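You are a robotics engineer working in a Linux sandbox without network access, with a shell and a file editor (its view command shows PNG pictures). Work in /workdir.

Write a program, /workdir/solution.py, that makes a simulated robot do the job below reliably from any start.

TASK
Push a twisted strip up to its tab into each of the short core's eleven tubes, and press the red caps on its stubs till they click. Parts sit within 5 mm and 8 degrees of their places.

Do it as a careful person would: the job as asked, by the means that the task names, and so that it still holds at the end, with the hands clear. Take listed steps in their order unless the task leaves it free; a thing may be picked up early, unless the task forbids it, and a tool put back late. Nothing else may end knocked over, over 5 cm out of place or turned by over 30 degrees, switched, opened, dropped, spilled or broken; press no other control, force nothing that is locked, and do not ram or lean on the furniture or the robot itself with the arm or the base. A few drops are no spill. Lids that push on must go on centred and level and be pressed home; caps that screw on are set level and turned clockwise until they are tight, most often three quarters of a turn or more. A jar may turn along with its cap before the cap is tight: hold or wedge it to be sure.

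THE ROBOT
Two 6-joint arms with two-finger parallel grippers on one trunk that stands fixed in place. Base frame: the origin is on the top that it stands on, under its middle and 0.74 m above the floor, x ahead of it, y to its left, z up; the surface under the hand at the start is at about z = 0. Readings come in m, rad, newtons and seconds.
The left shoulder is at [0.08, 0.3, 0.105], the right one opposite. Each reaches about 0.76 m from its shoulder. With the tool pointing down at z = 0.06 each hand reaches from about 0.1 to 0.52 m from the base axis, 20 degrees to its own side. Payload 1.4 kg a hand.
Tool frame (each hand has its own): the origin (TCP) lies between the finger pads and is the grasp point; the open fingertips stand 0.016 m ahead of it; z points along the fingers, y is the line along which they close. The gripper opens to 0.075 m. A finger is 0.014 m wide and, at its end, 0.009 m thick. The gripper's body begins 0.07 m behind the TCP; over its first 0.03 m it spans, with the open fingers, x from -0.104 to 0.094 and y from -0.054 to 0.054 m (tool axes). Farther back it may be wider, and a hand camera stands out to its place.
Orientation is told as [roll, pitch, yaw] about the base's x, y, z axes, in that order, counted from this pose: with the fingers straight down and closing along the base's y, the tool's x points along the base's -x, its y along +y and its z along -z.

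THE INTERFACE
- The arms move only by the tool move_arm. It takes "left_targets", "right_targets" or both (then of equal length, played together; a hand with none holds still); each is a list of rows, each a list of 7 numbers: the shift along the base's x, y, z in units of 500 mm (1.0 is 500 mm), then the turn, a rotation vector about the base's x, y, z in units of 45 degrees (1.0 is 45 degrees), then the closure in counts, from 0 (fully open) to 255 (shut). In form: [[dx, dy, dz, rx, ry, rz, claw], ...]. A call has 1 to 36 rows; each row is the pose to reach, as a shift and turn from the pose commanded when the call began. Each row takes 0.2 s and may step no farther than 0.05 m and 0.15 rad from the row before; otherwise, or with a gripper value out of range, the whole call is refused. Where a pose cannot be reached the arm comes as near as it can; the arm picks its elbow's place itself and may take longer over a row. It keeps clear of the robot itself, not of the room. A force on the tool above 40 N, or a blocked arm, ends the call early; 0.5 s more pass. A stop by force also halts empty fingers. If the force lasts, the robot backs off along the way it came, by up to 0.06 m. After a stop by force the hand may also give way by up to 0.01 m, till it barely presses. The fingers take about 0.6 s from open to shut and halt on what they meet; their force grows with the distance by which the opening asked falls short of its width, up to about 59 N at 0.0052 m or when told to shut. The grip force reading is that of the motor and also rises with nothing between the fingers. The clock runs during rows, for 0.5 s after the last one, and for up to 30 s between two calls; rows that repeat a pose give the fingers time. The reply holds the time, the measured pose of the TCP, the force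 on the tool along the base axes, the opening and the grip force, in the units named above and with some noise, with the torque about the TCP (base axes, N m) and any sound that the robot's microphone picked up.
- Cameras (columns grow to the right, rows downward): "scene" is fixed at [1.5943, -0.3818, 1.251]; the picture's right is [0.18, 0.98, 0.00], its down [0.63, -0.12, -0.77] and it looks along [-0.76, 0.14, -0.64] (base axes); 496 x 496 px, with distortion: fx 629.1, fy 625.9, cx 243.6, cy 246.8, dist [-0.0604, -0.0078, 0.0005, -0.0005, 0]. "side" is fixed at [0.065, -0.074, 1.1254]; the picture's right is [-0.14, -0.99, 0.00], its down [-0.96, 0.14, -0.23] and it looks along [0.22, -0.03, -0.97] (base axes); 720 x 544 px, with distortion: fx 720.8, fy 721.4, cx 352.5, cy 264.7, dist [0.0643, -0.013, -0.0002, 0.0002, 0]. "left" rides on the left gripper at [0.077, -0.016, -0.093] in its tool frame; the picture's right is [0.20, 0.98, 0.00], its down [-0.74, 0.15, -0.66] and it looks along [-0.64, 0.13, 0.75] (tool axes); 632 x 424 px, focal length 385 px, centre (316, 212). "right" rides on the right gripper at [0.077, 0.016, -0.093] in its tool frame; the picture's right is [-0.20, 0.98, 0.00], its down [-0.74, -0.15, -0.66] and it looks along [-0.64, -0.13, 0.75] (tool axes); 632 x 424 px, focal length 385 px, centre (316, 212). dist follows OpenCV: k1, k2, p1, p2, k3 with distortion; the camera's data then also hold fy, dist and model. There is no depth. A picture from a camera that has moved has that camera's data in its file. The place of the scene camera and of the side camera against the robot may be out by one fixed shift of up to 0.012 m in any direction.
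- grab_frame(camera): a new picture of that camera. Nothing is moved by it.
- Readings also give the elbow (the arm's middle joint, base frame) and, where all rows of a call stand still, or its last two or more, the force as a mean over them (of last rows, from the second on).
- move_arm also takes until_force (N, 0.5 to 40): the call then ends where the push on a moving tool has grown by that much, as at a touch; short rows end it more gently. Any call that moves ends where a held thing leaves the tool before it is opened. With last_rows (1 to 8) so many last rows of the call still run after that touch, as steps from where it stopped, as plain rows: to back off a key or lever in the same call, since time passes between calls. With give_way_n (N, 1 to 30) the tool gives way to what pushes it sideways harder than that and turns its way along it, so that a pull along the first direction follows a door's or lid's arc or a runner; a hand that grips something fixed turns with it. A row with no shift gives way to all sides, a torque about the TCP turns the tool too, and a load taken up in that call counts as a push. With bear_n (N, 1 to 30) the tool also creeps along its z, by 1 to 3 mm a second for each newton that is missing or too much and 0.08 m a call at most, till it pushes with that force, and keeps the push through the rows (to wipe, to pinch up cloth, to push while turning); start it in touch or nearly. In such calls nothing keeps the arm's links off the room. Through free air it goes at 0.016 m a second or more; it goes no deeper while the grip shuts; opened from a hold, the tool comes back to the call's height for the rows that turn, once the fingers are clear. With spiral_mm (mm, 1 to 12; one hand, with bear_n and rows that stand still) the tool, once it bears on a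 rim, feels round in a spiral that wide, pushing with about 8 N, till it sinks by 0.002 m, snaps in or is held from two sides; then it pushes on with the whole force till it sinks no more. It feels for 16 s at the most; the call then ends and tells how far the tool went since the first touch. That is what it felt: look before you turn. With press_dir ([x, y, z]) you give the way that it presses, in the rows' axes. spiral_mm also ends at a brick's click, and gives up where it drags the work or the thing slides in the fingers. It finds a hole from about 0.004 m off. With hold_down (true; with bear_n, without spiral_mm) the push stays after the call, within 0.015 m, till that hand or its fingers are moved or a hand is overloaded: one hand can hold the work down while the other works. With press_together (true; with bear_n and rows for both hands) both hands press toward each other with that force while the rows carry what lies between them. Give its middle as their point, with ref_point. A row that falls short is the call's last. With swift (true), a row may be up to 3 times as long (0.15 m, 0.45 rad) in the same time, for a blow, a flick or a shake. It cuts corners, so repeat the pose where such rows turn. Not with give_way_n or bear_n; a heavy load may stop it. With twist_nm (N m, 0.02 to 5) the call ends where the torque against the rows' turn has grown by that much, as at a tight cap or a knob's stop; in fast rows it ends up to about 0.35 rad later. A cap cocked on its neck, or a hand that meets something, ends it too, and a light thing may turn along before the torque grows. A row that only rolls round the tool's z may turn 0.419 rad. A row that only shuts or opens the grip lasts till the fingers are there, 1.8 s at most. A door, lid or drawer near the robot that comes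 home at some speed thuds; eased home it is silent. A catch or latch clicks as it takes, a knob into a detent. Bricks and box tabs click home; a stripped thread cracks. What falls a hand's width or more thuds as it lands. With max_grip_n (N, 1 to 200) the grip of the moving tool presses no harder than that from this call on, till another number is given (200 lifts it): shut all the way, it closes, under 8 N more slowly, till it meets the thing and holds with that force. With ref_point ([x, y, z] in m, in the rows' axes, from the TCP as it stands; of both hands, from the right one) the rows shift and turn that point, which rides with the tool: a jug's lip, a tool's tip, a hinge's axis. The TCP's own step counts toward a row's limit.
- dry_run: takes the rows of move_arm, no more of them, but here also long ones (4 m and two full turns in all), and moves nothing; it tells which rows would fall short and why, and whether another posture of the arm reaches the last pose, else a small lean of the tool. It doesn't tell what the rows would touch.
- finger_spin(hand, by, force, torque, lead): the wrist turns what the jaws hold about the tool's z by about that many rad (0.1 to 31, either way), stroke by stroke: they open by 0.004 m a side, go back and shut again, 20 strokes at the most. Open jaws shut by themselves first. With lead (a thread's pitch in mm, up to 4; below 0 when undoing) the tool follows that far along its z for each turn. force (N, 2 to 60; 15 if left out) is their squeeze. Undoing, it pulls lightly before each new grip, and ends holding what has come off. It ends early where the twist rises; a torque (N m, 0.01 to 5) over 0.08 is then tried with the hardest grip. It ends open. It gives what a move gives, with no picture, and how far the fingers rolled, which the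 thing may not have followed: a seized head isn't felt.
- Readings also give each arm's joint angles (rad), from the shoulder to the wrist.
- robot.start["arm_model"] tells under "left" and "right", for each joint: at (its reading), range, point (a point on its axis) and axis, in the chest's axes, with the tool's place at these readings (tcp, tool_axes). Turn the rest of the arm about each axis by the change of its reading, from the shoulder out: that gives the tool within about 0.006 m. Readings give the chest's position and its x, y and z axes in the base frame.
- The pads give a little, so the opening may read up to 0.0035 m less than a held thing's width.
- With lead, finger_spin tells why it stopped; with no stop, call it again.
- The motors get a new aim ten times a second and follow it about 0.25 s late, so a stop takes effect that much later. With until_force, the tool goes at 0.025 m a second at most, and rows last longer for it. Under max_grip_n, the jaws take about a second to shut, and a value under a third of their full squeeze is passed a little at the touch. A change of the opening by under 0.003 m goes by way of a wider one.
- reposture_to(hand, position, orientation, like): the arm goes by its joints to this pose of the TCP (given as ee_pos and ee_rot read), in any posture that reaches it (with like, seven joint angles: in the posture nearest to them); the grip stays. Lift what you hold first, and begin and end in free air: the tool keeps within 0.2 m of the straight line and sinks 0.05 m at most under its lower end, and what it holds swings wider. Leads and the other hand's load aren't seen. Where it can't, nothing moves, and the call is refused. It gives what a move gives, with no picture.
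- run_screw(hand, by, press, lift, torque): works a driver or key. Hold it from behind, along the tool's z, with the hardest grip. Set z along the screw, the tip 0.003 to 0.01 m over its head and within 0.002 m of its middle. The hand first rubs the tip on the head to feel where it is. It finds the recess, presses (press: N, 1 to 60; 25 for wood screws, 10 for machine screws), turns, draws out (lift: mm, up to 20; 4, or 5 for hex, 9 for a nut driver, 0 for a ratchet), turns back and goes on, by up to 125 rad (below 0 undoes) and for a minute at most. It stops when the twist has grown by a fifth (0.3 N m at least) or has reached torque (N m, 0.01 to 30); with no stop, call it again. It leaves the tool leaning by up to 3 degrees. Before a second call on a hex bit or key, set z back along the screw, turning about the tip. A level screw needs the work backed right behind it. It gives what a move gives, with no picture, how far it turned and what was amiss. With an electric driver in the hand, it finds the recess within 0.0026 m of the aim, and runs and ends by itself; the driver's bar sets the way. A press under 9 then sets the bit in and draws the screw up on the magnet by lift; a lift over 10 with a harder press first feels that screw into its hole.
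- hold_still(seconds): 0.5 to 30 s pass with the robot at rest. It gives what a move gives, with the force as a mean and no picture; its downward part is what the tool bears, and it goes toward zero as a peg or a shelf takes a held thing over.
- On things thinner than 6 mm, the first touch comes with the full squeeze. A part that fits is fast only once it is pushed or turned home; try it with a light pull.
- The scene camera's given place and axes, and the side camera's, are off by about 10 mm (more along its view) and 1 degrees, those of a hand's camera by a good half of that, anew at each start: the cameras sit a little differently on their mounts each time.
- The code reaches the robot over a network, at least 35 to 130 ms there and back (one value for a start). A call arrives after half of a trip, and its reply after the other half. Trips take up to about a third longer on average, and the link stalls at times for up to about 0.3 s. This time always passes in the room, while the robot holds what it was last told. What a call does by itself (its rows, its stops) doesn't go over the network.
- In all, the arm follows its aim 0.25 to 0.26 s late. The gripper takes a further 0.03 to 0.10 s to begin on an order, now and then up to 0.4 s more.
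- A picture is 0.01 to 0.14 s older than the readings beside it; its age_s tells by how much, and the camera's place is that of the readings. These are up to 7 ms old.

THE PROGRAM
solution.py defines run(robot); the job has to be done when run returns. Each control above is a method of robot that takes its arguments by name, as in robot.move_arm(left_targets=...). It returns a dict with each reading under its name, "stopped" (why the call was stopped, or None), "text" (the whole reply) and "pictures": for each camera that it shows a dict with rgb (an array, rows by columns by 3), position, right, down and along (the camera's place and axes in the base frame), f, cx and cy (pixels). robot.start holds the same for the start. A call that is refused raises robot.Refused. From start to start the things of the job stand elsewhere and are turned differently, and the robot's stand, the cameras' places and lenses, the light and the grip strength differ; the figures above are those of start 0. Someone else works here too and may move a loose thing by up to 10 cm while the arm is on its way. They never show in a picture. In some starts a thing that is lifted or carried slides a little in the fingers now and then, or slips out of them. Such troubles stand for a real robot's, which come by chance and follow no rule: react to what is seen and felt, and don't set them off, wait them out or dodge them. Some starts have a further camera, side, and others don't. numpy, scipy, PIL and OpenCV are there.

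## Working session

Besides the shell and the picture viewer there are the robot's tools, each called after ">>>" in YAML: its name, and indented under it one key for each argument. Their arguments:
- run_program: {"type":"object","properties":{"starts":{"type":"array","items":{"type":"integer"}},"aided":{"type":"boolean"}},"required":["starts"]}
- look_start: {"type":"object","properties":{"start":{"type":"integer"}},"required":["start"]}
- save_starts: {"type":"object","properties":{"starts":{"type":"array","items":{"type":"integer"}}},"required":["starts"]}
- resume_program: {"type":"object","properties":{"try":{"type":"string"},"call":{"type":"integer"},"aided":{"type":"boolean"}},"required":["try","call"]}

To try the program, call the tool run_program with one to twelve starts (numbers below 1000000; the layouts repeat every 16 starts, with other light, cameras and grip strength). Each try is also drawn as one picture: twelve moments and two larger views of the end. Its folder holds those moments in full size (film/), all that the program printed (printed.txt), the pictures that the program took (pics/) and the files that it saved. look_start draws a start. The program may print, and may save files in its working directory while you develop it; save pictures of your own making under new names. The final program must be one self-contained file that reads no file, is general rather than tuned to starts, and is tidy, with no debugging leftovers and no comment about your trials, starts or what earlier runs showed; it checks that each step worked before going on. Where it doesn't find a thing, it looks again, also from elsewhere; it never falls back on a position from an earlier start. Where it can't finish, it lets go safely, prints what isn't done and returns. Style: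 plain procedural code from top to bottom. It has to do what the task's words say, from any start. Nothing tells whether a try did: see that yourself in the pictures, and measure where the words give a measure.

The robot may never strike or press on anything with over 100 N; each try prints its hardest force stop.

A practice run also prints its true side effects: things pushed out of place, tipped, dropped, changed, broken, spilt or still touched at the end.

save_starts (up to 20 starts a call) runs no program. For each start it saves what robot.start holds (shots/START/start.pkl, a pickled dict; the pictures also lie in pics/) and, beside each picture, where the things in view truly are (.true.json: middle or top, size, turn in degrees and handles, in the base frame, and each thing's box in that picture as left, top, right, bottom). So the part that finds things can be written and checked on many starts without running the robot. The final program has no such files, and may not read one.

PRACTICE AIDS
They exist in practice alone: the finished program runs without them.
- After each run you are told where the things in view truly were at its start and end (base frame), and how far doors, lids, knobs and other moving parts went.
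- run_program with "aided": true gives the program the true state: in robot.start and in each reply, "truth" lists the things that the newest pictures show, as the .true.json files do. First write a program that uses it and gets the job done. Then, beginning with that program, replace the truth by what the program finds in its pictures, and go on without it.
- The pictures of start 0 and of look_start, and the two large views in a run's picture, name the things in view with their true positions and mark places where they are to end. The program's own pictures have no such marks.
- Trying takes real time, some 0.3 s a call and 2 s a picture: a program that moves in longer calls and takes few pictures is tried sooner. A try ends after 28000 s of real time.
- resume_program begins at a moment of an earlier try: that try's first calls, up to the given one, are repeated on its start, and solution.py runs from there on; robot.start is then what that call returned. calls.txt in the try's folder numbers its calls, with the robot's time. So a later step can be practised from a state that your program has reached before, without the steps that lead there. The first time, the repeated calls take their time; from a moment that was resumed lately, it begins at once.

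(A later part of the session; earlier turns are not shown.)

```bash
cd /workdir/dev; cat p2_see.py p3_strip.py
```

```text
# ---------------------------------------------------------------- pictures

def make_view(h, picture, opening):
    q = ik(h, given_pose(picture) @ inv(W["mount"][h]))
    rgb = cv2.GaussianBlur(picture["rgb"].astype(np.float32), (0, 0), 0.7)
    view = {"hand": h, "q": q, "T": camera_pose(h, q), "rgb": rgb, "grey": rgb.mean(2),
            "f": picture["f"], "centre": np.array([picture["cx"], picture["cy"]])}
    hidden = np.ones(rgb.shape[:2], np.uint8)
    hidden[1:-1, 1:-1] = 0
    for part in hand_parts(opening):
        cover(view, hidden, apply(fk(h, q + offsets(h)), part))
    view["free"] = 1 - cv2.dilate(hidden, np.ones((7, 7))).astype(np.float32)
    add_colours(view)
    return view


def hand_parts(opening):
    """The fingers and their rail as convex pieces, each given by its corners in the tool frame."""
    parts = [np.array(list(itertools.product((-0.098, 0.010), (-0.053, 0.053), (-0.068, -0.096))))]
    for side in (1, -1):
        for pair in zip(FINGER, FINGER[1:]):
            parts.append(np.array([(x, side * (opening / 2 + y), z) for z, back, thick in pair
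                                   for x in (back, 0.008) for y in (0, thick)]))
    return parts


def cover(view, mask, corners):
    """Paint a convex body into a mask."""
    if apply(inv(view["T"]), corners)[:, 2].min() > 0.005:
        cv2.fillConvexPoly(mask, cv2.convexHull(np.round(project(view, corners)).astype(np.int32)), 1)


def project(view, X, T=np.eye(4)):
    Y = apply(inv(view["T"]) @ T, X)
    return Y[..., :2] / np.maximum(Y[..., 2:], 0.01) * view["f"] + view["centre"]


def on_plane(view, uv, z):
    """Where the rays through pixels meet the level plane at height z."""
    uv = np.asarray(uv, float)
    rays = np.concatenate([(uv - view["centre"]) / view["f"], np.ones(uv.shape[:-1] + (1,))], -1)
    rays = rays @ view["T"][:3, :3].T
    return view["T"][:3, 3] + rays * (z - view["T"][2, 3]) / np.minimum(rays[..., 2:], -1e-3)


def sample(image, uv):
    """Values between pixels; zero outside the picture."""
    flat = np.clip(uv, -9, 9999).reshape(-1, 2).astype(np.float32)
    rows = np.resize(flat, (len(flat) // 1024 + 1, 1024, 2))
    values = cv2.remap(image, rows, None, cv2.INTER_LINEAR).reshape((-1,) + image.shape[2:])
    return values[:len(flat)].reshape(uv.shape[:-1] + image.shape[2:])


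def edge_normals(view, T, X, along, outward):
    """Pixels of edge points, and the normals there that point to the side of `outward`."""
    uv = project(view, X, T)
    n = unit(project(view, X + 1e-4 * along, T) - uv)[:, ::-1] * (1, -1)
    return uv, n * np.sign(np.sum(n * (project(view, X + 1e-4 * outward, T) - uv), 1))[:, None]


def find_edges(image, uv, n, reach):
    """How far along each normal the image rises most steeply, and by how much a pixel."""
    s = np.arange(-reach - 0.5, reach + 0.6, 0.25)
    values = sample(image, uv[:, None] + s[:, None] * n[:, None])
    rise, s = values[:, 4:] - values[:, :-4], s[2:-2]
    if rise.ndim == 3:
        rise = np.linalg.norm(rise, axis=2)
    best = np.argmax(rise * np.exp(-0.5 * (s / reach) ** 2), 1)
    strength = rise[np.arange(len(best)), best]
    weight = np.clip(rise - 0.5 * strength[:, None], 0, None) * (abs(s - s[best, None]) < 1.6) + 1e-9
    return weight @ s / weight.sum(1), strength


def edge_slopes(view, T, X, n):
    """How edge points move along their normals, in pixels, as T is nudged."""
    C = inv(view["T"]) @ T
    Y = apply(C, X)
    pull = np.c_[n, -np.sum(n * Y[:, :2], 1) / Y[:, 2]] * view["f"] / Y[:, 2:] @ C[:3, :3]
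    return np.c_[pull, np.cross(X, pull)]


def fit_outline(views, T, measure, cov, reaches, prior=None):
    """Fit a pose to edges. measure(view, T, reach) gives points, normals, misses and weights.

    A seventh unknown is the swelling of outlines by blur. Returns the pose, what the pictures
    alone tell about it (an information matrix) and the share of edge points that agree.
    """
    prior = T if prior is None else prior
    stiffness = np.zeros((7, 7))
    stiffness[:6, :6], stiffness[6, 6] = np.linalg.inv(cov), 1 / 0.3 ** 2
    swell, info, agree = 0.0, np.zeros((7, 7)), 0.0
    for reach in reaches:
        found = [(view,) + measure(view, T, reach) for view in views]
        J = np.vstack([np.c_[edge_slopes(v, T, X, n), np.ones(len(X))] for v, X, n, _, _ in found])
        miss = np.concatenate([f[3] for f in found]) - swell
        trust = np.concatenate([f[4] for f in found])
        x = np.zeros(7)
        for scale in (0.5, 0.3, 0.2):
            weight = trust / (1 + ((miss - J @ x) / (0.2 + scale * reach)) ** 2) ** 2
            info = J.T @ (J * weight[:, None])
            pull = J.T @ (weight * miss) - stiffness @ np.r_[gap(prior, T), swell]
            x = np.linalg.solve(info + stiffness, pull)
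        agree = np.sum((abs(miss - J @ x) < 0.8) & (trust > 0)) / max(len(miss), 20)
        T, swell = nudge(T, x), swell + x[6]
    info = info[:6, :6] - np.outer(info[:6, 6], info[6, :6]) / (info[6, 6] + stiffness[6, 6])
    return T, info, agree


# ---------------------------------------------------------------- the core

def core_edges():
    """Points on the mouths and round the label: place, direction, and the way to the bright side."""
    a = np.arange(28) * 2 * np.pi / 28
    ring = np.tile(np.c_[0 * a, np.cos(a), np.sin(a)], (TUBES, 1))
    X, along, bright = [np.repeat(MOUTHS, 28, 0) + TUBE_RADIUS * ring], [np.cross(EX, ring)], [ring]
    x0, x1, y0, y1, z = LABEL
    corners = np.array([(x0, y0, z), (x1, y0, z), (x1, y1, z), (x0, y1, z)])
    for p, q in zip(corners, np.roll(corners, -1, 0)):
        s = np.linspace(0.08, 0.92, int(np.linalg.norm(q - p) / 0.0025))[:, None]
        X.append(p + s * (q - p))
        along.append(0 * s + unit(q - p))
        bright.append(0 * s + np.cross(EZ, unit(q - p)))
    return np.vstack(X), np.vstack(along), np.vstack(bright)


def measure_core(view, T, reach):
    X, along, bright = core_edges()
    uv, n = edge_normals(view, T, X, along, bright)
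    tabs = np.zeros(view["grey"].shape, np.uint8)
    for mouth in MOUTHS[W["filled"]]:
        cover(view, tabs, apply(T, mouth + list(itertools.product((-0.023, 0), (-0.003, 0.003), (-0.014, 0.012)))))
    use = (sample(view["free"], uv) > 0.99) & (sample(tabs, uv) == 0)
    miss, strength = find_edges(view["grey"], uv[use], n[use], reach)
    return X[use], n[use], miss, np.clip(strength / 2 - 0.7, 0, 1)


def dark_ovals(view):
    """Middle and longer axis, in pixels, of all that looks like a tube's mouth."""
    ovals = []
    for level in np.geomspace(130, 10, 26):
        outlines = cv2.findContours((view["grey"] < level).astype(np.uint8), cv2.RETR_LIST,
                                    cv2.CHAIN_APPROX_NONE)[0]
        for c in outlines:
            if not 20 < len(c) < 300 or cv2.contourArea(c, True) > -35:
                continue
            middle, (a, b), angle = cv2.fitEllipse(c)
            if not 0 < b < 4 * a or any(np.hypot(*(o[:2] - middle)) < a / 2 for o in ovals):
                continue
            radii = np.hypot(*((c[:, 0] - middle) @ rot(EZ * angle * DEG)[:2, :2] / (a / 2, b / 2)).T)
            if np.std(radii) * a / 2 < 0.5 + 0.01 * a and abs(radii.mean() - 1) < 0.03:
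                ovals.append(np.array([*middle, b]))
    return np.array(ovals).reshape(-1, 3)


def row_of_mouths(view):
    """Pixels and places of the longest evenly spaced row of mouths, from left to right."""
    ovals = dark_ovals(view)
    X = on_plane(view, ovals[:, :2], TUBE_Z)
    size = ovals[:, 2] * apply(inv(view["T"]), X)[:, 2] / view["f"]
    keep = (size > 0.013) & (size < 0.034)
    uv, X, best = ovals[keep, :2], X[keep], []
    for i, j in itertools.permutations(range(len(X)), 2):
        d = X[j] - X[i]
        if abs(np.linalg.norm(d) - TUBE_PITCH) > 0.01 or d[1] > -abs(d[0]):
            continue
        row = [i, j]
        while len(row) <= TUBES:
            off = np.linalg.norm(X - (2 * X[row[-1]] - X[row[-2]]), axis=1)
            if off.min() > 0.005:
                break
            row.append(off.argmin())
        best = max(best, row, key=len)
    return uv[best], X[best]


def core_spread(view):
    """How far the core may seem out of place in this view, as a covariance."""
    T, h, q = core_pose(), view["hand"], view["q"]
    J = slopes(lambda x: gap(T, view["T"] @ inv(camera_pose(h, q, x)) @ core_pose(x)), W["cal"])
    return J @ W["cov"] @ J.T + joint_play(view, T)


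def match_mouths(view):
    """The core's pose as the mouths' middles give it, or None if it's unclear which is which."""
    uv, X = row_of_mouths(view)
    if len(uv) < 5:
        return None
    T, cov = core_pose(), core_spread(view)
    place = 5 - apply(inv(T), X)[:, 1] / TUBE_PITCH - np.arange(len(X))
    first = 0 if len(uv) == TUBES else int(round(place.mean()))
    if len(uv) != TUBES and (cov[1, 1] > 0.005 ** 2 or not 0 <= first <= TUBES - len(uv)):
        return None
    mouths, x = MOUTHS[first:first + len(uv)], np.zeros(6)
    for _ in range(6):
        J = slopes(lambda d: project(view, mouths, nudge(T, d)).ravel(), x)
        miss = (uv - project(view, mouths, nudge(T, x))).ravel() + J @ x
        x = np.linalg.solve(J.T @ J + np.linalg.inv(cov), J.T @ miss)
    return nudge(T, x)


def sight_core(view, afresh=False):
    """Find the core in a view, refine the calibration, and set the view's pose by the core."""
    guess = match_mouths(view) if afresh else core_pose()
    if guess is None:
        return False
    spread = 4 * core_spread(view)
    T, info, agree = fit_outline([view], guess, measure_core, spread, (5, 4, 3, 2, 1.5, 1.5), core_pose())
    noise = np.linalg.inv(info + np.eye(6)) + np.diag([0.0002] * 3 + [0.002] * 3) ** 2
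    W["dbg"] = agree, np.sqrt(np.diag(noise))  #DBG
    if agree < 0.35 or np.trace(noise[:3, :3]) > 0.004 ** 2:
        return False
    h, q, seen = view["hand"], view["q"], inv(view["T"]) @ T
    learn(lambda x: gap(core_pose(x), camera_pose(h, q, x) @ seen), noise + joint_play(view, T))
    view["T"] = core_pose() @ inv(seen)
    return True


# ---------------------------------------------------------------- strips
# A strip's frame lies in its middle, with x toward the tip and z across the tab.

TIP, TAB_END, SHOULDER, TWIST_START, HALF_TURN = 0.071, -0.071, -0.049, -0.045, 0.040
HALF_WIDTH, HALF_TAB, HALF_THICK, HALF_TAB_THICK = 0.009, 0.012, 0.0007, 0.001
TAPER_START, HALF_TIP = 0.063, 0.006
LEFT_HANDED = 1.0


def twist(x):
    return LEFT_HANDED * np.pi * np.maximum(x - TWIST_START, 0) / HALF_TURN


def half_width(x):
    return np.where(x < SHOULDER, HALF_TAB, np.interp(x, (TAPER_START, TIP), (HALF_WIDTH, HALF_TIP)))


def strip_point(x, across):
    """The point at x along a strip and at -1 to 1 across it."""
    r = across * half_width(x)
    return np.stack([x + 0 * r, r * np.sin(twist(x)), r * np.cos(twist(x))], -1)


def strip_edges():
    """Points on a strip's rim: place, direction, the way out of the sheet, the sheet's normal."""
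    xs = np.r_[np.arange(-0.069, -0.050, 0.002), np.arange(-0.047, 0.0705, 0.002)]
    X, along, out = [], [], []
    for side in (1, -1):
        X.append(strip_point(xs, side))
        along.append(unit(strip_point(xs + 1e-4, side) - X[-1]))
        out.append(unit(X[-1] * (0, 1, 1)))
    for x, across, way in ((TAB_END, np.linspace(-0.85, 0.85, 11), -EX),
                           (SHOULDER - 1e-6, np.array([-0.88, 0.88]), EX),
                           (TIP, np.array([-0.5, 0, 0.5]), EX)):
        X.append(strip_point(np.full(len(across), x), across))
        along.append(0 * X[-1] + unit(strip_point(np.array(x), 1) * (0, 1, 1)))
        out.append(0 * X[-1] + way)
    X, along, out = np.vstack(X), np.vstack(along), np.vstack(out)
    return X, along, out, unit(np.cross(along, out))


STRIP_EDGES = strip_edges()
STATIONS = np.r_[TAB_END, SHOULDER - 1e-6, SHOULDER, np.linspace(TWIST_START, TIP, 39)]
STRIP_RIMS = np.stack([strip_point(STATIONS, s) for s in (1, 0, -1)], 1)
STRIP_SHAPE = np.vstack([strip_point(np.linspace(TAB_END, TIP, 27), s) for s in (1, 0, -1)])


def draw_strip(view, T, canvas, value=1):
    uv = np.round(np.clip(project(view, STRIP_RIMS, T), -999, 1999) * 8).astype(np.int32)
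    for k in range(len(uv) - 1):
        for j in (0, 1):
            cv2.fillPoly(canvas, [uv[[k, k, k + 1, k + 1], [j, j + 1, j + 1, j]]], value, shift=3)
    return canvas


def add_colours(view):
    """Balance the colours on the green mat, and tell for each pixel how much bare metal it shows."""
    rgb = view["rgb"] + 1
    tint = np.log(rgb[..., ::2] / rgb[..., 1:2])
    green = (tint[..., 0] < -0.17) & (tint.sum(2) < -0.3) & (rgb[..., 1] > 35) & (view["free"] > 0)
    tints = W["tints"][view["hand"]]
    if green.sum() > 5000:
        tints.append(np.median(tint[green], 0))
    white = np.exp(np.median(tints, 0) + (0.33, 0.075)) if tints else (1, 1)
    r, g, b = rgb[..., 0] / np.float32(white[0]), rgb[..., 1], rgb[..., 2] / np.float32(white[1])
    metal = np.minimum.reduce([(r - 0.72 * g) / 0.28, (b - 0.78 * g) / 0.22, (g - 0.6 * r) / 0.4, g])
    view["metal"] = np.maximum(metal, 0)
    view["pure"] = view["metal"] / g
    view["red"] = np.clip((r - 1.4 * np.maximum(g, b)) / (r + 10), 0, 1)
    view["redness"] = r - 1.5 * g + 0.5 * b


def measure_strip(view, T, reach):
    X, along, out, normal = STRIP_EDGES
    eye = unit(apply(inv(T), view["T"][:3, 3]) - X)
    thick = np.where(X[:, :1] < SHOULDER, HALF_TAB_THICK, HALF_THICK)
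    X = np.vstack([X + thick * normal, X - thick * normal])
    along, out, eye = np.tile(along, (2, 1)), np.tile(out, (2, 1)), np.tile(eye, (2, 1))
    normal = np.vstack([normal, -normal])
    rim_seen, face_seen = np.sum(out * eye, 1), np.sum(normal * eye, 1)
    uv, n = edge_normals(view, T, X, along, out + normal)
    covered = sample(draw_strip(view, T, np.zeros(view["grey"].shape, np.uint8)), uv + 1.8 * n) > 0
    outline = (rim_seen > 0) != (face_seen > 0)
    use = (outline & ~covered | (rim_seen > 0.8)) & (sample(view["free"], uv) > 0.99) & ~in_core(apply(T, X))
    miss, strength = find_edges(-view["metal"], uv[use], n[use], reach)
    return X[use], n[use], miss, np.clip((strength - 3) / 12, 0, 1)


def strip_support(view, T):
    """Millimetres of this strip's outline that the picture bears out, and that it could show."""
    X, _, miss, weight = measure_strip(view, T, 1.5)
    return 2 * np.sum(weight * np.exp(-(miss / 0.9) ** 2)), 2 * len(X)


def strip_guesses(view, skip):
    """Likely poses, from blobs of metal that line up like a strip's lobes."""
    pure = np.where(view["free"] > 0, np.where(skip, 0, np.clip(2.5 * view["pure"] - 1, -1, 1)), 0)
    pure = pure.astype(np.float32)
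    lobe = 0.007 * view["f"] / view["T"][2, 3]
    bright = np.clip(view["metal"] / (np.median(view["grey"]) + 10), 0, 1) * (pure > 0)
    blobs = cv2.GaussianBlur(bright, (0, 0), 0.45 * lobe) - cv2.GaussianBlur(bright, (0, 0), 1.6 * lobe)
    peaks = (blobs == cv2.dilate(blobs, np.ones((int(2 * lobe) | 1,) * 2))) & (blobs > 0.12)
    rows, cols = np.nonzero(peaks)
    order = np.argsort(-blobs[rows, cols])[:40]
    yaw, roll = (g.ravel() for g in np.meshgrid(np.arange(72) * 5 * DEG, np.arange(6) * 30 * DEG))
    xs = np.arange(-0.068, 0.069, 0.004)
    guesses = []
    for uv in np.c_[cols, rows][order]:
        best = []
        for z in (0.009, 0.028):
            spot = on_plane(view, uv, z)
            if not on_mat(spot):
                continue
            axis = np.c_[np.cos(yaw), np.sin(yaw), 0 * yaw]
            side = unit(np.cross(view["T"][:3, 3] - spot, axis))
            tab = np.cos(roll)[:, None] * np.cross(axis, side) + np.sin(roll)[:, None] * side
            R = np.stack([axis, np.cross(tab, axis), tab], 2)
            lobe_x = wrap(TWIST_START + HALF_TURN * (0.5 - LEFT_HANDED * roll / np.pi) - 0.01, HALF_TURN) + 0.01
            middle = spot - lobe_x[:, None] * axis
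            spine = middle[:, None] + xs[:, None] * axis[:, None]
            rim = np.einsum("hij,xj->hxi", R, strip_point(xs, 1))
            wide = abs(np.einsum("hxi,hi->hx", rim, side))[..., None]
            margin = (wide + 0.0035) * side[:, None]
            inside = sum(sample(pure, project(view, spine + s * rim)) for s in (-0.5, 0.5))
            outside = sum(sample(pure, project(view, spine + s * margin)) for s in (-1, 1))
            score = np.sum((inside + 0.6) * (0.15 + wide[..., 0] / 0.009) - 0.5 * (outside + 2), 1) / len(xs)
            best += [(score[k], pose(R[k], middle[k])) for k in np.argsort(-score)[:1]]
        if best and max(b[0] for b in best) > 0.05:
            guesses.append(max(best, key=lambda b: b[0]))
    return [g[1] for g in sorted(guesses, key=lambda g: -g[0])]


def spread(T, along, across, up, roll, tilt, yaw):
    """A strip's covariance from spreads (m, degrees) that are told as for a strip lying level."""
    side = unit(np.cross(EZ, T[:3, 0]))
    R = np.kron(np.eye(2), T[:3, :3].T @ np.c_[T[:3, 0], side, np.cross(T[:3, 0], side)])
    return R @ np.diag(np.array([along, across, up, roll * DEG, tilt * DEG, yaw * DEG]) ** 2) @ R.T


def look_alikes(T):
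    """Poses that put the lobes in the same places: slid along the screw, and end for end."""
    flipped = nudge(T, (0, 0, 0, 0, 0, np.pi))
    flipped = nudge(flipped, (0, 0, 0, -2 * twist(0.0), 0, 0))
    return [nudge(S, (d, 0, 0, -LEFT_HANDED * np.pi * d / HALF_TURN, 0, 0))
            for S, shifts in ((T, (-0.04, -0.02, -0.01, 0.01, 0.02, 0.04)), (flipped, np.arange(-0.02, 0.061, 0.01)))
            for d in shifts]


def fit_strip(views, T, rough=True):
    """The best pose near T, whichever end is the tab; with its support and information."""
    def fitted(S, reaches):
        S, info, _ = fit_outline(views, S, measure_strip, spread(S, 0.004, 0.004, 0.006, 20, 5, 5), reaches)
        return sum(strip_support(v, S)[0] for v in views), S, info

    best = fitted(T, (7, 5, 4, 3, 2, 1.5) if rough else (4, 3, 2, 1.5))
    for _ in range(2):
        rivals = sorted(look_alikes(best[1]), key=lambda S: -sum(strip_support(v, S)[0] for v in views))
        rival = max((fitted(S, (4, 3, 2, 1.5)) for S in rivals[:3]), key=lambda r: r[0])
        if rival[0] <= best[0] + 2:
            break
        best = rival
    return best


def on_mat(p):
    x, y, _ = apply(inv(core_pose()), p)
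    return -0.34 < x < 0.22 and abs(y) < 0.61 and not (-0.002 < x < 0.2 and abs(y) < 0.175)


def in_core(X):
    Y = apply(inv(core_pose()), X)
    return (Y[:, 0] > -0.002) & (Y[:, 0] < 0.13) & (abs(Y[:, 1]) < 0.16)


def measure_tab(view, T, reach):
    """Edges of a tab in a tube. Its faces mirror the room, so any change of colour counts."""
    eye = apply(inv(T), view["T"][:3, 3]) - (TAB_END, 0, 0)
    X, along = tab_edges(np.sign(eye[1]))
    uv, n = edge_normals(view, T, X, along, unit(X - X.mean(0)))
    use = sample(view["free"], uv) > 0.99
    miss, strength = find_edges(view["rgb"], uv[use], n[use], reach)
    return X[use], n[use], miss, np.clip((strength - 2) / 5, 0, 1)


def tab_edges(near):
    """Points and directions on a tab's top and rear edges, and on the lower one of its near side."""
    xs, zs = np.linspace(TAB_END + 0.001, SHOULDER - 0.002, 12), np.linspace(-0.9, 0.9, 12) * HALF_TAB
    lines = [(np.c_[xs, 0 * xs + y, 0 * xs + z], EX) for y, z in ((1, 1), (-1, 1), (near, -1))]
    lines += [(np.c_[0 * zs + TAB_END, 0 * zs + y, zs / HALF_TAB], EZ) for y in (1, -1)]
    lines += [(np.array([(TAB_END, y, z) for y in (-0.4, 0, 0.4) for z in (1, -1)]), EY)]
    X = np.vstack([p for p, _ in lines]) * (1, HALF_TAB_THICK, HALF_TAB)
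    return X, np.vstack([0 * p + d for p, d in lines])


def find_tab(view, tube, shorts):
    """The pose of the strip in a tube, and the share of its tab's edges that the picture bears out."""
    slope = np.dstack([cv2.Sobel(view["rgb"], -1, *d, scale=1 / 8) * view["free"][..., None] for d in ((1, 0), (0, 1))])
    home = in_tube(tube, 0)
    X, along = tab_edges(np.sign(apply(inv(home), view["T"][:3, 3])[1]))
    shifts = np.array(list(itertools.product(-shorts, np.arange(-2, 2.1, 0.67) / 1000, (-0.0014,))))
    best = []
    for roll in np.arange(-45, 46, 3) * DEG:
        Y = X @ rot(EX * roll).T + shifts[:, None]
        uv = project(view, Y, home)
        n = unit(project(view, Y + 1e-4 * along @ rot(EX * roll).T, home) - uv)[..., ::-1] * (1, -1)
        g = sample(slope[..., :3].copy(), uv) * n[..., :1] + sample(slope[..., 3:].copy(), uv) * n[..., 1:]
        score = np.sqrt(np.minimum(np.linalg.norm(g, axis=2), 12)).mean(1)
        best.append((score.max(), nudge(home, np.r_[shifts[score.argmax()], roll, 0, 0])))
    T = max(best, key=lambda b: b[0])[1]
    cov = np.diag([0.001, 0.0006, 0.0004, 3 * DEG, 0.2 * DEG, 0.3 * DEG]) ** 2
    T = fit_outline([view], T, measure_tab, cov, (1.5, 1.5, 1.5))[0]
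    _, _, miss, weight = measure_tab(view, T, 1.5)
    return T, np.sum(weight * (abs(miss) < 0.8)) / len(X)
```

```bash
cd /workdir/dev; cat p4_map.py p5_move.py
```

```text
# ---------------------------------------------------------------- caps
# A cap's frame lies in its middle, with z up.

CAP_RADIUS, CAP_HEIGHT = 0.012, 0.019
RING = np.c_[np.cos(np.arange(72) * 5 * DEG), np.sin(np.arange(72) * 5 * DEG), np.zeros(72)]
CAP_RIMS = np.vstack([r * RING + z * EZ for r, z in ((0.012, -0.0095), (0.012, 0.0083), (0.0108, 0.0095))])
CAP_SHAPE = np.vstack([r * RING[::6] + z * EZ for r, z in ((0.012, -0.0095), (0.012, 0), (0.012, 0.0095), (0.006, 0.0095))])


def measure_cap(view, T, reach):
    hull = cv2.convexHull(project(view, CAP_RIMS, T).astype(np.float32), returnPoints=False)[:, 0]
    starts, sides = CAP_RIMS[hull], CAP_RIMS[np.roll(hull, 1)] - CAP_RIMS[hull]
    lengths = np.linalg.norm(sides, axis=1)
    way = np.arange(0, lengths.sum(), 0.0015)
    k = np.searchsorted(np.cumsum(lengths), way)
    X = starts[k] + unit(sides[k]) * (way - (np.cumsum(lengths) - lengths)[k])[:, None]
    uv, n = edge_normals(view, T, X, unit(sides[k]), unit(X))
    mirroring = (X[:, 2] > 0.009) & (0 < unit(apply(inv(T), view["T"][:3, 3]))[2] < 0.45)
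    use = (sample(view["free"], uv - 5 * n) > 0.99) & ~mirroring
    miss, strength = find_edges(-view["redness"], uv[use], n[use], reach)
    return X[use], n[use], miss, np.clip((strength - 2) / 8, 0, 1)


def sight_stub(view, stub):
    """Set a close view's pose by a stub's chamfers and flanks. Returns how well they stand out."""
    T = core_pose() @ pose(p=(*STUBS[stub], -TUBE_Z))
    eye = unit(apply(inv(T), view["T"][:3, 3]) * (1, 1, 0))
    near, side = RING[RING @ eye > -0.2], np.cross(EZ, eye)
    flanks = [s * 0.0093 * side + z * EZ for s in (1, -1) for z in np.linspace(0.072, 0.083, 12)]
    X = np.vstack([0.0125 * near + 0.0707 * EZ, 0.0083 * near + 0.0852 * EZ, flanks])
    along = np.vstack([np.cross(EZ, near)] * 2 + [np.tile(EZ, (len(flanks), 1))])
    uv, n = edge_normals(view, T, X, along, X)
    clear = view["free"] * (1 - cv2.dilate((view["red"] > 0.1).astype(np.uint8), np.ones((7, 7))))
    shifts = np.array(list(itertools.product(np.arange(-14, 14.1, 0.5), repeat=2)))
    spots = uv + shifts[:, None]
    inner, middle, outer = (sample(view["grey"], spots + s * n) for s in (-2, 0, 2))
    signal = np.where(along[:, 2] > 0, abs(inner - outer) / 2, middle - np.maximum(inner, outer))
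    score = np.mean(np.sqrt(np.clip(signal, 0, 16)) * sample(clear, spots), 1)
    best = np.argmax(score * np.exp(-0.5 * np.sum(shifts ** 2, 1) / 15 ** 2))
    depth = apply(inv(view["T"]) @ T, X)[:, 2].mean()
    if score[best] > 1:
        view["T"] = nudge(view["T"], np.r_[-shifts[best] * depth / view["f"], 0, 0, 0, 0])
    W["dbg"] = shifts[best], np.sort(score[np.linalg.norm(shifts - shifts[best], axis=1) > 4])[-1]  #DBG
    return score[best]


def fit_cap(views, T, shift, rise):
    cov = np.diag(np.array([shift, shift, rise, 0.7 * DEG, 0.7 * DEG, 0.01 * DEG]) ** 2)
    T, _, agree = fit_outline(views, T, measure_cap, cov, (12, 9, 7, 5, 4, 3, 2, 2))
    return T, agree


def red_spots(view):
    """Where red patches of a cap's size lie, on the mat or loose on the core."""
    _, _, stats, middles = cv2.connectedComponentsWithStats((view["red"] > 0.3).astype(np.uint8))
    spots = []
    for uv, pixels in zip(middles[1:], stats[1:, 4]):
        spot = on_plane(view, uv, CORE_TOP + CAP_HEIGHT / 2)
        if in_core(spot[None])[0]:
            loose = np.linalg.norm(apply(inv(core_pose()), spot)[:2] - STUBS, axis=1).min() > 0.02
        else:
            spot = on_plane(view, uv, CAP_HEIGHT / 2)
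            loose = on_mat(spot)
        if loose and 0.00015 < pixels * (apply(inv(view["T"]), spot)[2] / view["f"]) ** 2 < 0.0012:
            spots.append(spot)
    return spots


# ---------------------------------------------------------------- the map of loose parts

SPINE = np.outer(np.linspace(TAB_END, TIP, 15), EX)


def in_sight(view, X):
    """The share of these points that a view shows."""
    ahead = apply(inv(view["T"]), X)[:, 2] > 0.03
    return np.mean((sample(view["free"], project(view, X)) > 0.99) & ahead)


def behind_fixtures(view, X):
    steps = X[:, None] + unit(view["T"][:3, 3] - X)[:, None] * np.arange(0.015, 0.12, 0.015)[:, None]
    return fixed_distance(steps.reshape(-1, 3)).reshape(len(X), -1).min(1) < 0


def overlap(A, B):
    """The share of strip A that lies along strip B."""
    X = apply(inv(B) @ A, SPINE)
    return np.mean((np.hypot(X[:, 1], X[:, 2]) < 0.008) & (abs(X[:, 0]) < TIP + 0.005))


def same_strip(view, A, B):
    flat = [pose(T[:3, :3], on_plane(view, project(view, T[:3, 3]), 0.01)) for T in (A, B)]
    return max(overlap(A, B), overlap(*flat)) > 0.3 and abs(A[:3, 0] @ B[:3, 0]) > 0.95


def grounded(view, T, heights):
    """A part set down on what must bear it, given the heights at which it may seem to float.

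    Half of the least is put down to its distance from the eye, half to the arm, which will err alike.
    """
    height = min(heights, key=abs)
    height = height if abs(height) < 0.008 else 0.0
    ray = (T - view["T"])[:3, 3]
    return {"T": shifted(T, -height / 2 * (EZ + ray / min(ray[2], -0.05))), "lift": height / 2, "fails": 0}


def strip_sighting(view, guess, rough):
    """A strip near the guess as this view shows it, or None."""
    support, T, _ = fit_strip([view], guess, rough)
    possible = strip_support(view, T)[1]
    heights = apply(T, SPINE)[:, 2]
    if support < max(110, 0.5 * possible) or not -0.005 < heights.min() < 0.05 or not on_mat(T[:3, 3]):
        return None
    whole = in_sight(view, apply(T, SPINE * 1.06)) == 1
    X, (x, y, _) = apply(T, STRIP_SHAPE), apply(inv(core_pose()), T[:3, 3])
    floats = [np.minimum(fixed_distance(X), X[:, 2]).min()]
    if abs(x) < 0.015 and 0.2 < abs(y) < 0.4 and T[:3, 0] @ core_pose()[:3, 0] > 0.99:
        floats = [T[2, 3] - RACKED_Z] + floats * int(T[2, 3] > 0.036)
    return dict(grounded(view, T, floats), support=support, whole=whole and support > 0.62 * possible)


def merge(view, parts, found, shape, same):
    """Bring a list of parts up to date with a view's sightings; what it should show and doesn't is dropped."""
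    rest, kept = list(parts), []
    for seen in found:
        twins = sorted((p for p in rest if same(p["T"], seen["T"])), key=lambda p: -p["fails"])
        rest = [p for p in rest if not any(p is t for t in twins)]
        if twins and (seen["whole"] or not twins[0]["whole"] and seen["support"] > twins[0]["support"]):
            twins[0].update(seen, fails=twins[0]["fails"])
        kept.append(twins[0] if twins else seen)
    parts[:] = kept + [p for p in rest if in_sight(view, apply(p["T"], shape)) < 0.9
                       or behind_fixtures(view, apply(p["T"], shape)).mean() > 0.2]


def map_strips(view):
    found, skip = [], np.zeros(view["grey"].shape, np.uint8)

    def consider(guess, rough):
        seen = strip_sighting(view, guess, rough)
        twins = [s for s in found if seen and same_strip(view, seen["T"], s["T"])]
        if seen and all(seen["support"] > s["support"] for s in twins):
            found[:] = [s for s in found if not any(s is t for t in twins)] + [seen]
            if seen["whole"]:
                draw_strip(view, seen["T"], skip)

    for known in W["strips"]:
        if in_sight(view, apply(known["T"], SPINE)) > 0.6:
            consider(known["T"], True)
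    for guess in strip_guesses(view, cv2.dilate(skip, np.ones((5, 5))) > 0):
        if not any(s["whole"] and same_strip(view, guess, s["T"]) for s in found):
            consider(guess, True)
    merge(view, W["strips"], found, SPINE, lambda A, B: same_strip(view, A, B))


def map_caps(view):
    found = []
    for spot in red_spots(view):
        T, agree = fit_cap([view], pose(p=spot), 0.005, 0.005)
        whole = agree > 0.6 and in_sight(view, apply(T, CAP_RIMS)) == 1
        T = T if whole else pose(p=spot)
        X = apply(T, CAP_SHAPE)
        floats = [np.minimum(fixed_distance(X), X[:, 2]).min()]
        found.append(dict(grounded(view, T, floats), support=agree + 0.01, whole=whole))
    merge(view, W["caps"], found, CAP_SHAPE, lambda A, B: np.linalg.norm((A - B)[:2, 3]) < 0.02)


# ---------------------------------------------------------------- clearance

LINK_BALLS = 13


def hand_balls(h, opening):
    """Balls (x, y, z, radius with margin) in the tool frame that fill the fingers and the hand."""
    balls = []
    for t in (0, 0.08, 0.17, 0.28, 0.4, 0.55, 0.75, 1):
        back, thick, z = -0.006 - 0.091 * t, 0.003 + 0.026 * t, FINGER_TIP - (FINGER_TIP + 0.058) * t
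        for x in np.linspace(back, 0.008, 3 + int(5 * t)):
            balls += [(x, side * (opening / 2 + y), z, 0.008 * t) for side in (1, -1) for y in (0, thick)]
    balls += [(x, y, -0.083, 0.022) for x in np.linspace(-0.088, 0, 5) for y in np.linspace(-0.04, 0.04, 4)]
    balls += [(-0.044, 0, -0.12, 0.04), (0.01, 0, -0.12, 0.028), (0.05, 0, -0.12, 0.028),
              (0.09, -0.018 * SIDE[h], -0.115, 0.034)]
    return np.array(balls)


def arm_balls(h, q, opening):
    """The same in the room, with what the hand holds and, last, the links from the upper arm on."""
    T, (shoulder, elbow, wrist, centre) = arm_chain(h, q)
    hand = hand_balls(h, opening)
    held = W["held"][h]
    if held is not None:
        hand = np.vstack([hand, np.c_[apply(held["grip"], held["shape"]), np.zeros(len(held["shape"]))]])
    outward = -rot(EZ * q[0]) @ rot(EY * q[1:4].sum()) @ EX
    links = [(*p, 0.045) for p in np.r_[np.linspace(shoulder, elbow, 6)[2:], np.linspace(elbow, wrist, 6)]]
    links += [(*centre, 0.06), (*(centre + 0.055 * outward), 0.05), (*(wrist + 0.03 * outward), 0.06)]
    return np.vstack([np.c_[apply(T, hand[:, :3]), hand[:, 3]], links])


def fixed_distance(X):
    """From the core, the racks, the leaflet, the wall and the robot's column."""
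    Y = apply(inv(core_pose()), X) + EZ * TUBE_Z
    d = abs(Y[:, None] - FIXTURES.mean(2)) - np.ptp(FIXTURES, axis=2) / 2
    fixtures = np.linalg.norm(np.maximum(d, 0), axis=2) + np.minimum(d.max(2), 0)
    leaflet = np.maximum.reduce([(0.165 - Y[:, 0]) * 0.82 + Y[:, 2] * 0.57, abs(Y[:, 1]) - 0.25, Y[:, 2] - 0.28])
    column = np.hypot(X[:, 0], X[:, 1]) - 0.055
    feet = np.maximum(np.hypot(X[:, 0] - 0.05, abs(X[:, 1]) - 0.3) - 0.06, X[:, 2] - 0.13)
    return np.minimum.reduce([fixtures.min(1), leaflet, WALL - Y[:, 1], column, feet])


def obstacles(h, ignore=()):
    """What arm h must keep clear of beside the fixtures: loose parts, fitted ones, the other arm."""
    points = [np.array([[9.0, 9.0, 9.0]])]
    for parts, shape in ((W["strips"], STRIP_SHAPE), (W["caps"], CAP_SHAPE), (W["fitted"], STRIP_SHAPE)):
        points += [apply(part["T"], shape) for part in parts if not any(part is p for p in ignore)]
    return cKDTree(np.vstack(points)), big(arm_balls(OTHER[h], joints(OTHER[h]), opening_of(OTHER[h])))


def big(balls):
    """The large balls and a fourth of the small ones."""
    return balls[(balls[:, 3] > 0.004) | (np.arange(len(balls)) % 4 == 0)]


def clearances(h, q, opening, around):
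    """The arm's least distances from the table, fixtures and itself, from parts and from the other arm."""
    balls, (parts, other) = arm_balls(h, q, opening), around
    X, r = balls[:, :3], balls[:, 3]
    arms = cdist(X, other[:, :3]) - r[:, None] - other[:, 3]
    fixed = np.minimum(fixed_distance(X), X[:, 2])
    fixed[:-LINK_BALLS] = np.minimum(fixed[:-LINK_BALLS], cdist(X[:-LINK_BALLS], X[-LINK_BALLS:][:4]).min(1) - 0.032)
    return np.array([np.min(fixed - r), np.min(parts.query(X)[0] - r), arms.min()])


def in_range(q, margin=0.03):
    return q is not None and np.all(q > Q_LOW + margin) and np.all(q < Q_HIGH - margin) and q[2] > 0.55


# ---------------------------------------------------------------- moving

def call(control, **arguments):
    W["reply"] = getattr(W["robot"], control)(**arguments)
    return W["reply"]


def joints(h):
    return ik(h, read_pose(h)) + offsets(h)


def tool_pose(h):
    return fk(h, joints(h))


def opening_of(h):
    return W["reply"][h + "_opening"]


def play(h, path, opening=None, contact=False, **options):
    """Run the arm through joint angles. Returns why it ended early, or None.

    Rows count from the measured pose, so that repeating a goal corrects the arm's lag;
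    after a move in contact they count from the pose that was commanded.
    """
    start = read_pose(h) if W["aim"][h] is None else W["aim"][h]
    aims, rows = [fk(h, q - offsets(h)) for q in path], []
    for A, width in zip(aims, np.broadcast_to(opening, len(aims))):
        if width is not None:
            W["claw"][h] = float(np.clip(255 * (1 - width / FULL_OPENING), 0, 255))
        rows.append([*(2 * (A - start)[:3, 3]), *(rotvec(A[:3, :3] @ start[:3, :3].T) / (45 * DEG)), W["claw"][h]])
    try:
        reply = call("move_arm", **{h + "_targets": rows}, **options)
    except W["robot"].Refused as refusal:
        dbg("REFUSED", refusal)  #DBG
        return str(refusal)
    trouble = reply["stopped"] or ("out of reach" if "out of reach" in reply["text"] else None)
    W["aim"][h] = aims[-1] if contact and not trouble else None
    return trouble


def commanded(h):
    return joints(h) if W["aim"][h] is None else ik(h, W["aim"][h]) + offsets(h)


def line(h, A, B, step):
    """Joint angles along the straight way between two tool poses."""
    d = gap(A, B)
    n = int(max(np.linalg.norm(d[:3]) / step, np.linalg.norm(d[3:]) / (4 * step))) + 1
    return [ik(h, nudge(A, d * k / n)) for k in range(1, n + 1)]


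def move(h, T, step=0.025, rest=0, **options):
    """Move the tool straight to a pose."""
    path = line(h, fk(h, commanded(h)), T, step)
    if any(q is None for q in path) or len(path) > 30:
        return "out of reach"
    return play(h, path + path[-1:] * rest, **options)


def settle(h, T, within=0.0008):
    """Take out the arm's lag; a turn counts by what it does a strip's length away."""
    for _ in range(3):
        d = gap(tool_pose(h), T)
        if max(np.linalg.norm(d[:3]), 0.1 * np.linalg.norm(d[3:])) < within:
            break
        move(h, T)


def set_down(h, T, up, press):
    """Come down to a pose along `up`. If something is met just short of it, stay there without pressing."""
    above = shifted(T, 0.015 * up)
    if move(h, above, 0.015):
        return False
    settle(h, above, 0.0012)
    move(h, shifted(T, -press * up), 0.006, contact=True)
    miss = (tool_pose(h) - T)[:3, 3]
    high, aside = miss @ up, miss - (miss @ up) * up
    dbg("down", high * 1000, aside * 1000, W["reply"][h + "_wrist_force"])  #DBG
    if high > 0.008 or np.linalg.norm(aside) > 0.006:
        return False
    return not move(h, shifted(T, (high + 0.0005) * up - aside), contact=True)


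def grip(h, opening, **options):
    return play(h, [commanded(h)] * 2, opening, **options)


def sweep(h, a, b):
    """Joint angles from a to b, in steps that fit a row."""
    n = int(max(abs(b - a).max() / 0.11, 1))
    while True:
        path = np.linspace(a, b, n + 1)
        poses = [fk(h, q) for q in path]
        steps = np.array([gap(A, B) for A, B in zip(poses, poses[1:])])
        if np.linalg.norm(steps[:, :3], axis=1).max() < 0.042 and np.linalg.norm(steps[:, 3:], axis=1).max() < 0.135:
            return list(path[1:])
        n += 1 + n // 6


def route(h, goal):
    """A free way to the goal, by one more posture if need be; None if none is found."""
    around, start = obstacles(h), commanded(h)
    ends = np.minimum(*(clearances(h, q, opening_of(h), around) for q in (start, goal)))
    margins = np.minimum(ends - 0.002, (0.02, 0.02, 0.025))
    vias = [(start + goal) / 2, rest_joints(h)]
    vias += list((start + goal) / 2 + (0, -0.2, -0.1, 0, 0, 0)
                 + W["random"].normal(size=(150, 6)) * (0.3, 0.25, 0.3, 0.3, 0.3, 0.3))
    for via in sorted(vias, key=lambda q: np.linalg.norm(q - start) + np.linalg.norm(q - goal)):
        if in_range(via) and np.all(clearances(h, via, opening_of(h), around) > margins):
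            path = sweep(h, start, via) + sweep(h, via, goal)
            if all(np.all(clearances(h, q, opening_of(h), around) > margins) for q in path):
                return path
    return None


def rest_joints(h):
    return np.array([0.0, -0.45, 1.55, 1.4, 0.0, 0.0])


def travel(h, goal, opening=None, make_way=True):
    """Go to a posture through free air; the other arm makes way if it must. True on arrival."""
    if not in_range(goal, 0):
        return False
    if make_way and clearances(h, goal, FULL_OPENING, obstacles(h))[2] < 0.02:
        park(OTHER[h])
    path = route(h, goal)
    if path is None and make_way and park(OTHER[h]):
        path = route(h, goal)
    if path is None:
        return False
    path.append(goal)
    return not any(play(h, path[k:k + 36], opening) for k in range(0, len(path), 36))


def make_room(h, way):
    """Park the other arm if it is near any of these tool poses."""
    around = obstacles(h)
    if any(q is not None and clearances(h, q, FULL_OPENING, around)[2] < 0.015 for q in (ik(h, T) for T in way)):
        park(OTHER[h])


def park(h):
    return abs(joints(h) - rest_joints(h)).max() > 0.05 and travel(h, rest_joints(h), make_way=False)


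# ---------------------------------------------------------------- looking

def look(h):
    """Take a picture with this hand's camera; what either arm hides is masked."""
    picture = W["robot"].grab_frame(camera=h)["pictures"][h]
    view = make_view(h, picture, opening_of(h))
    hidden = np.zeros(view["grey"].shape, np.uint8)
    for part in hand_parts(opening_of(OTHER[h])):
        cover(view, hidden, apply(tool_pose(OTHER[h]), part))
    for *p, r in arm_balls(OTHER[h], joints(OTHER[h]), 0):
        depth = apply(inv(view["T"]), p)[2]
        if r > 0.025 and depth > r:
            centre = np.round(project(view, p)).astype(int).tolist()
            cv2.circle(hidden, centre, int(0.9 * r * view["f"] / depth), 1, -1)
    view["free"] *= 1 - cv2.dilate(hidden, np.ones((5, 5)))
    return view


def blank_view(h):
    """A view in the tool's frame with the fingers' mask, to judge what a pose would show."""
    view = {"T": mount(h), "f": 385.0, "centre": np.array([316.0, 212.0])}
    hidden = np.ones((424, 632), np.uint8)
    hidden[1:-1, 1:-1] = 0
    for part in hand_parts(FULL_OPENING):
        cover(view, hidden, part)
    view["free"] = 1 - cv2.dilate(hidden, np.ones((31, 31))).astype(np.float32)
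    return view


def shown(view, T, X, blockers):
    """Which points the camera would see with the tool at T, past some balls."""
    Y = apply(inv(T), X)
    seen = (sample(view["free"], project(view, Y)) > 0.99) & (apply(inv(view["T"]), Y)[:, 2] > 0.05)
    eye = apply(T, view["T"][:3, 3])
    rays, centres = X - eye, blockers[:, :3] - eye
    t = np.clip(rays @ centres.T / np.sum(rays ** 2, 1)[:, None], 0, 1)
    return seen & np.all(np.linalg.norm(t[..., None] * rays[:, None] - centres, axis=2) > blockers[:, 3] + 0.003, 1)


def viewpoints(h, X, weights, eyes, penalties=0.0, way=None):
    """Free postures that show points X from one of the given eyes, the best first.

    The other arm is reckoned with only if its way is given, as tool poses; else it can make room.
    """
    view, (parts, other), rng, now = blank_view(h), obstacles(h), W["random"], joints(h)
    middle = np.average(X, 0, weights)
    options = []
    for eye, penalty in zip(eyes, np.broadcast_to(penalties, len(eyes))):
        ahead = unit(middle - eye)
        right = unit(np.cross(ahead, (0.01, 0.002, 1)))
        aimed = np.c_[right, np.cross(ahead, right), ahead]
        for turn in np.arange(12) * 30 * DEG + rng.uniform(0, 30 * DEG):
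            off_centre = rot((rng.uniform(-0.4, 0), rng.uniform(-0.2, 0.2), 0))
            T = pose(aimed @ rot(EZ * turn) @ off_centre, eye) @ inv(view["T"])
            q = ik(h, T) if T[2, 3] > 0.04 else None
            if in_range(q, 0.06):
                share = np.average(shown(view, T, X, other if way else other[:0]), 0, weights)
                options.append((penalty - share + 0.015 * np.linalg.norm(q - now), q))
    other = np.vstack([other] + [big(arm_balls(OTHER[h], ik(OTHER[h], T), 0.02)) for T in way or ()])
    for _, q in sorted(options, key=lambda o: o[0]):
        if np.all(clearances(h, q, FULL_OPENING, (parts, other)) > (0.02, 0.02, 0.025 if way else -9)):
            yield q


def eyes_round(point, distances, bearings, elevations, count=60):
    """Random places round a point, within ranges of distance, bearing and elevation (degrees)."""
    d, b, e = (W["random"].uniform(*sorted(span), count) for span in (distances, bearings, elevations))
    return point + d[:, None] * np.c_[np.cos(e * DEG) * np.cos(b * DEG), np.cos(e * DEG) * np.sin(b * DEG),
                                      np.sin(e * DEG)]


def go_to_see(h, X, eyes, weights=None, penalties=0.0, way=None):
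    """Bring an empty hand to the best viewpoint that it can get to. True on arrival."""
    options = itertools.islice(viewpoints(h, X, weights, eyes, penalties, way), 4)
    return any(travel(h, q, FULL_OPENING, make_way=not way) for q in options)
```

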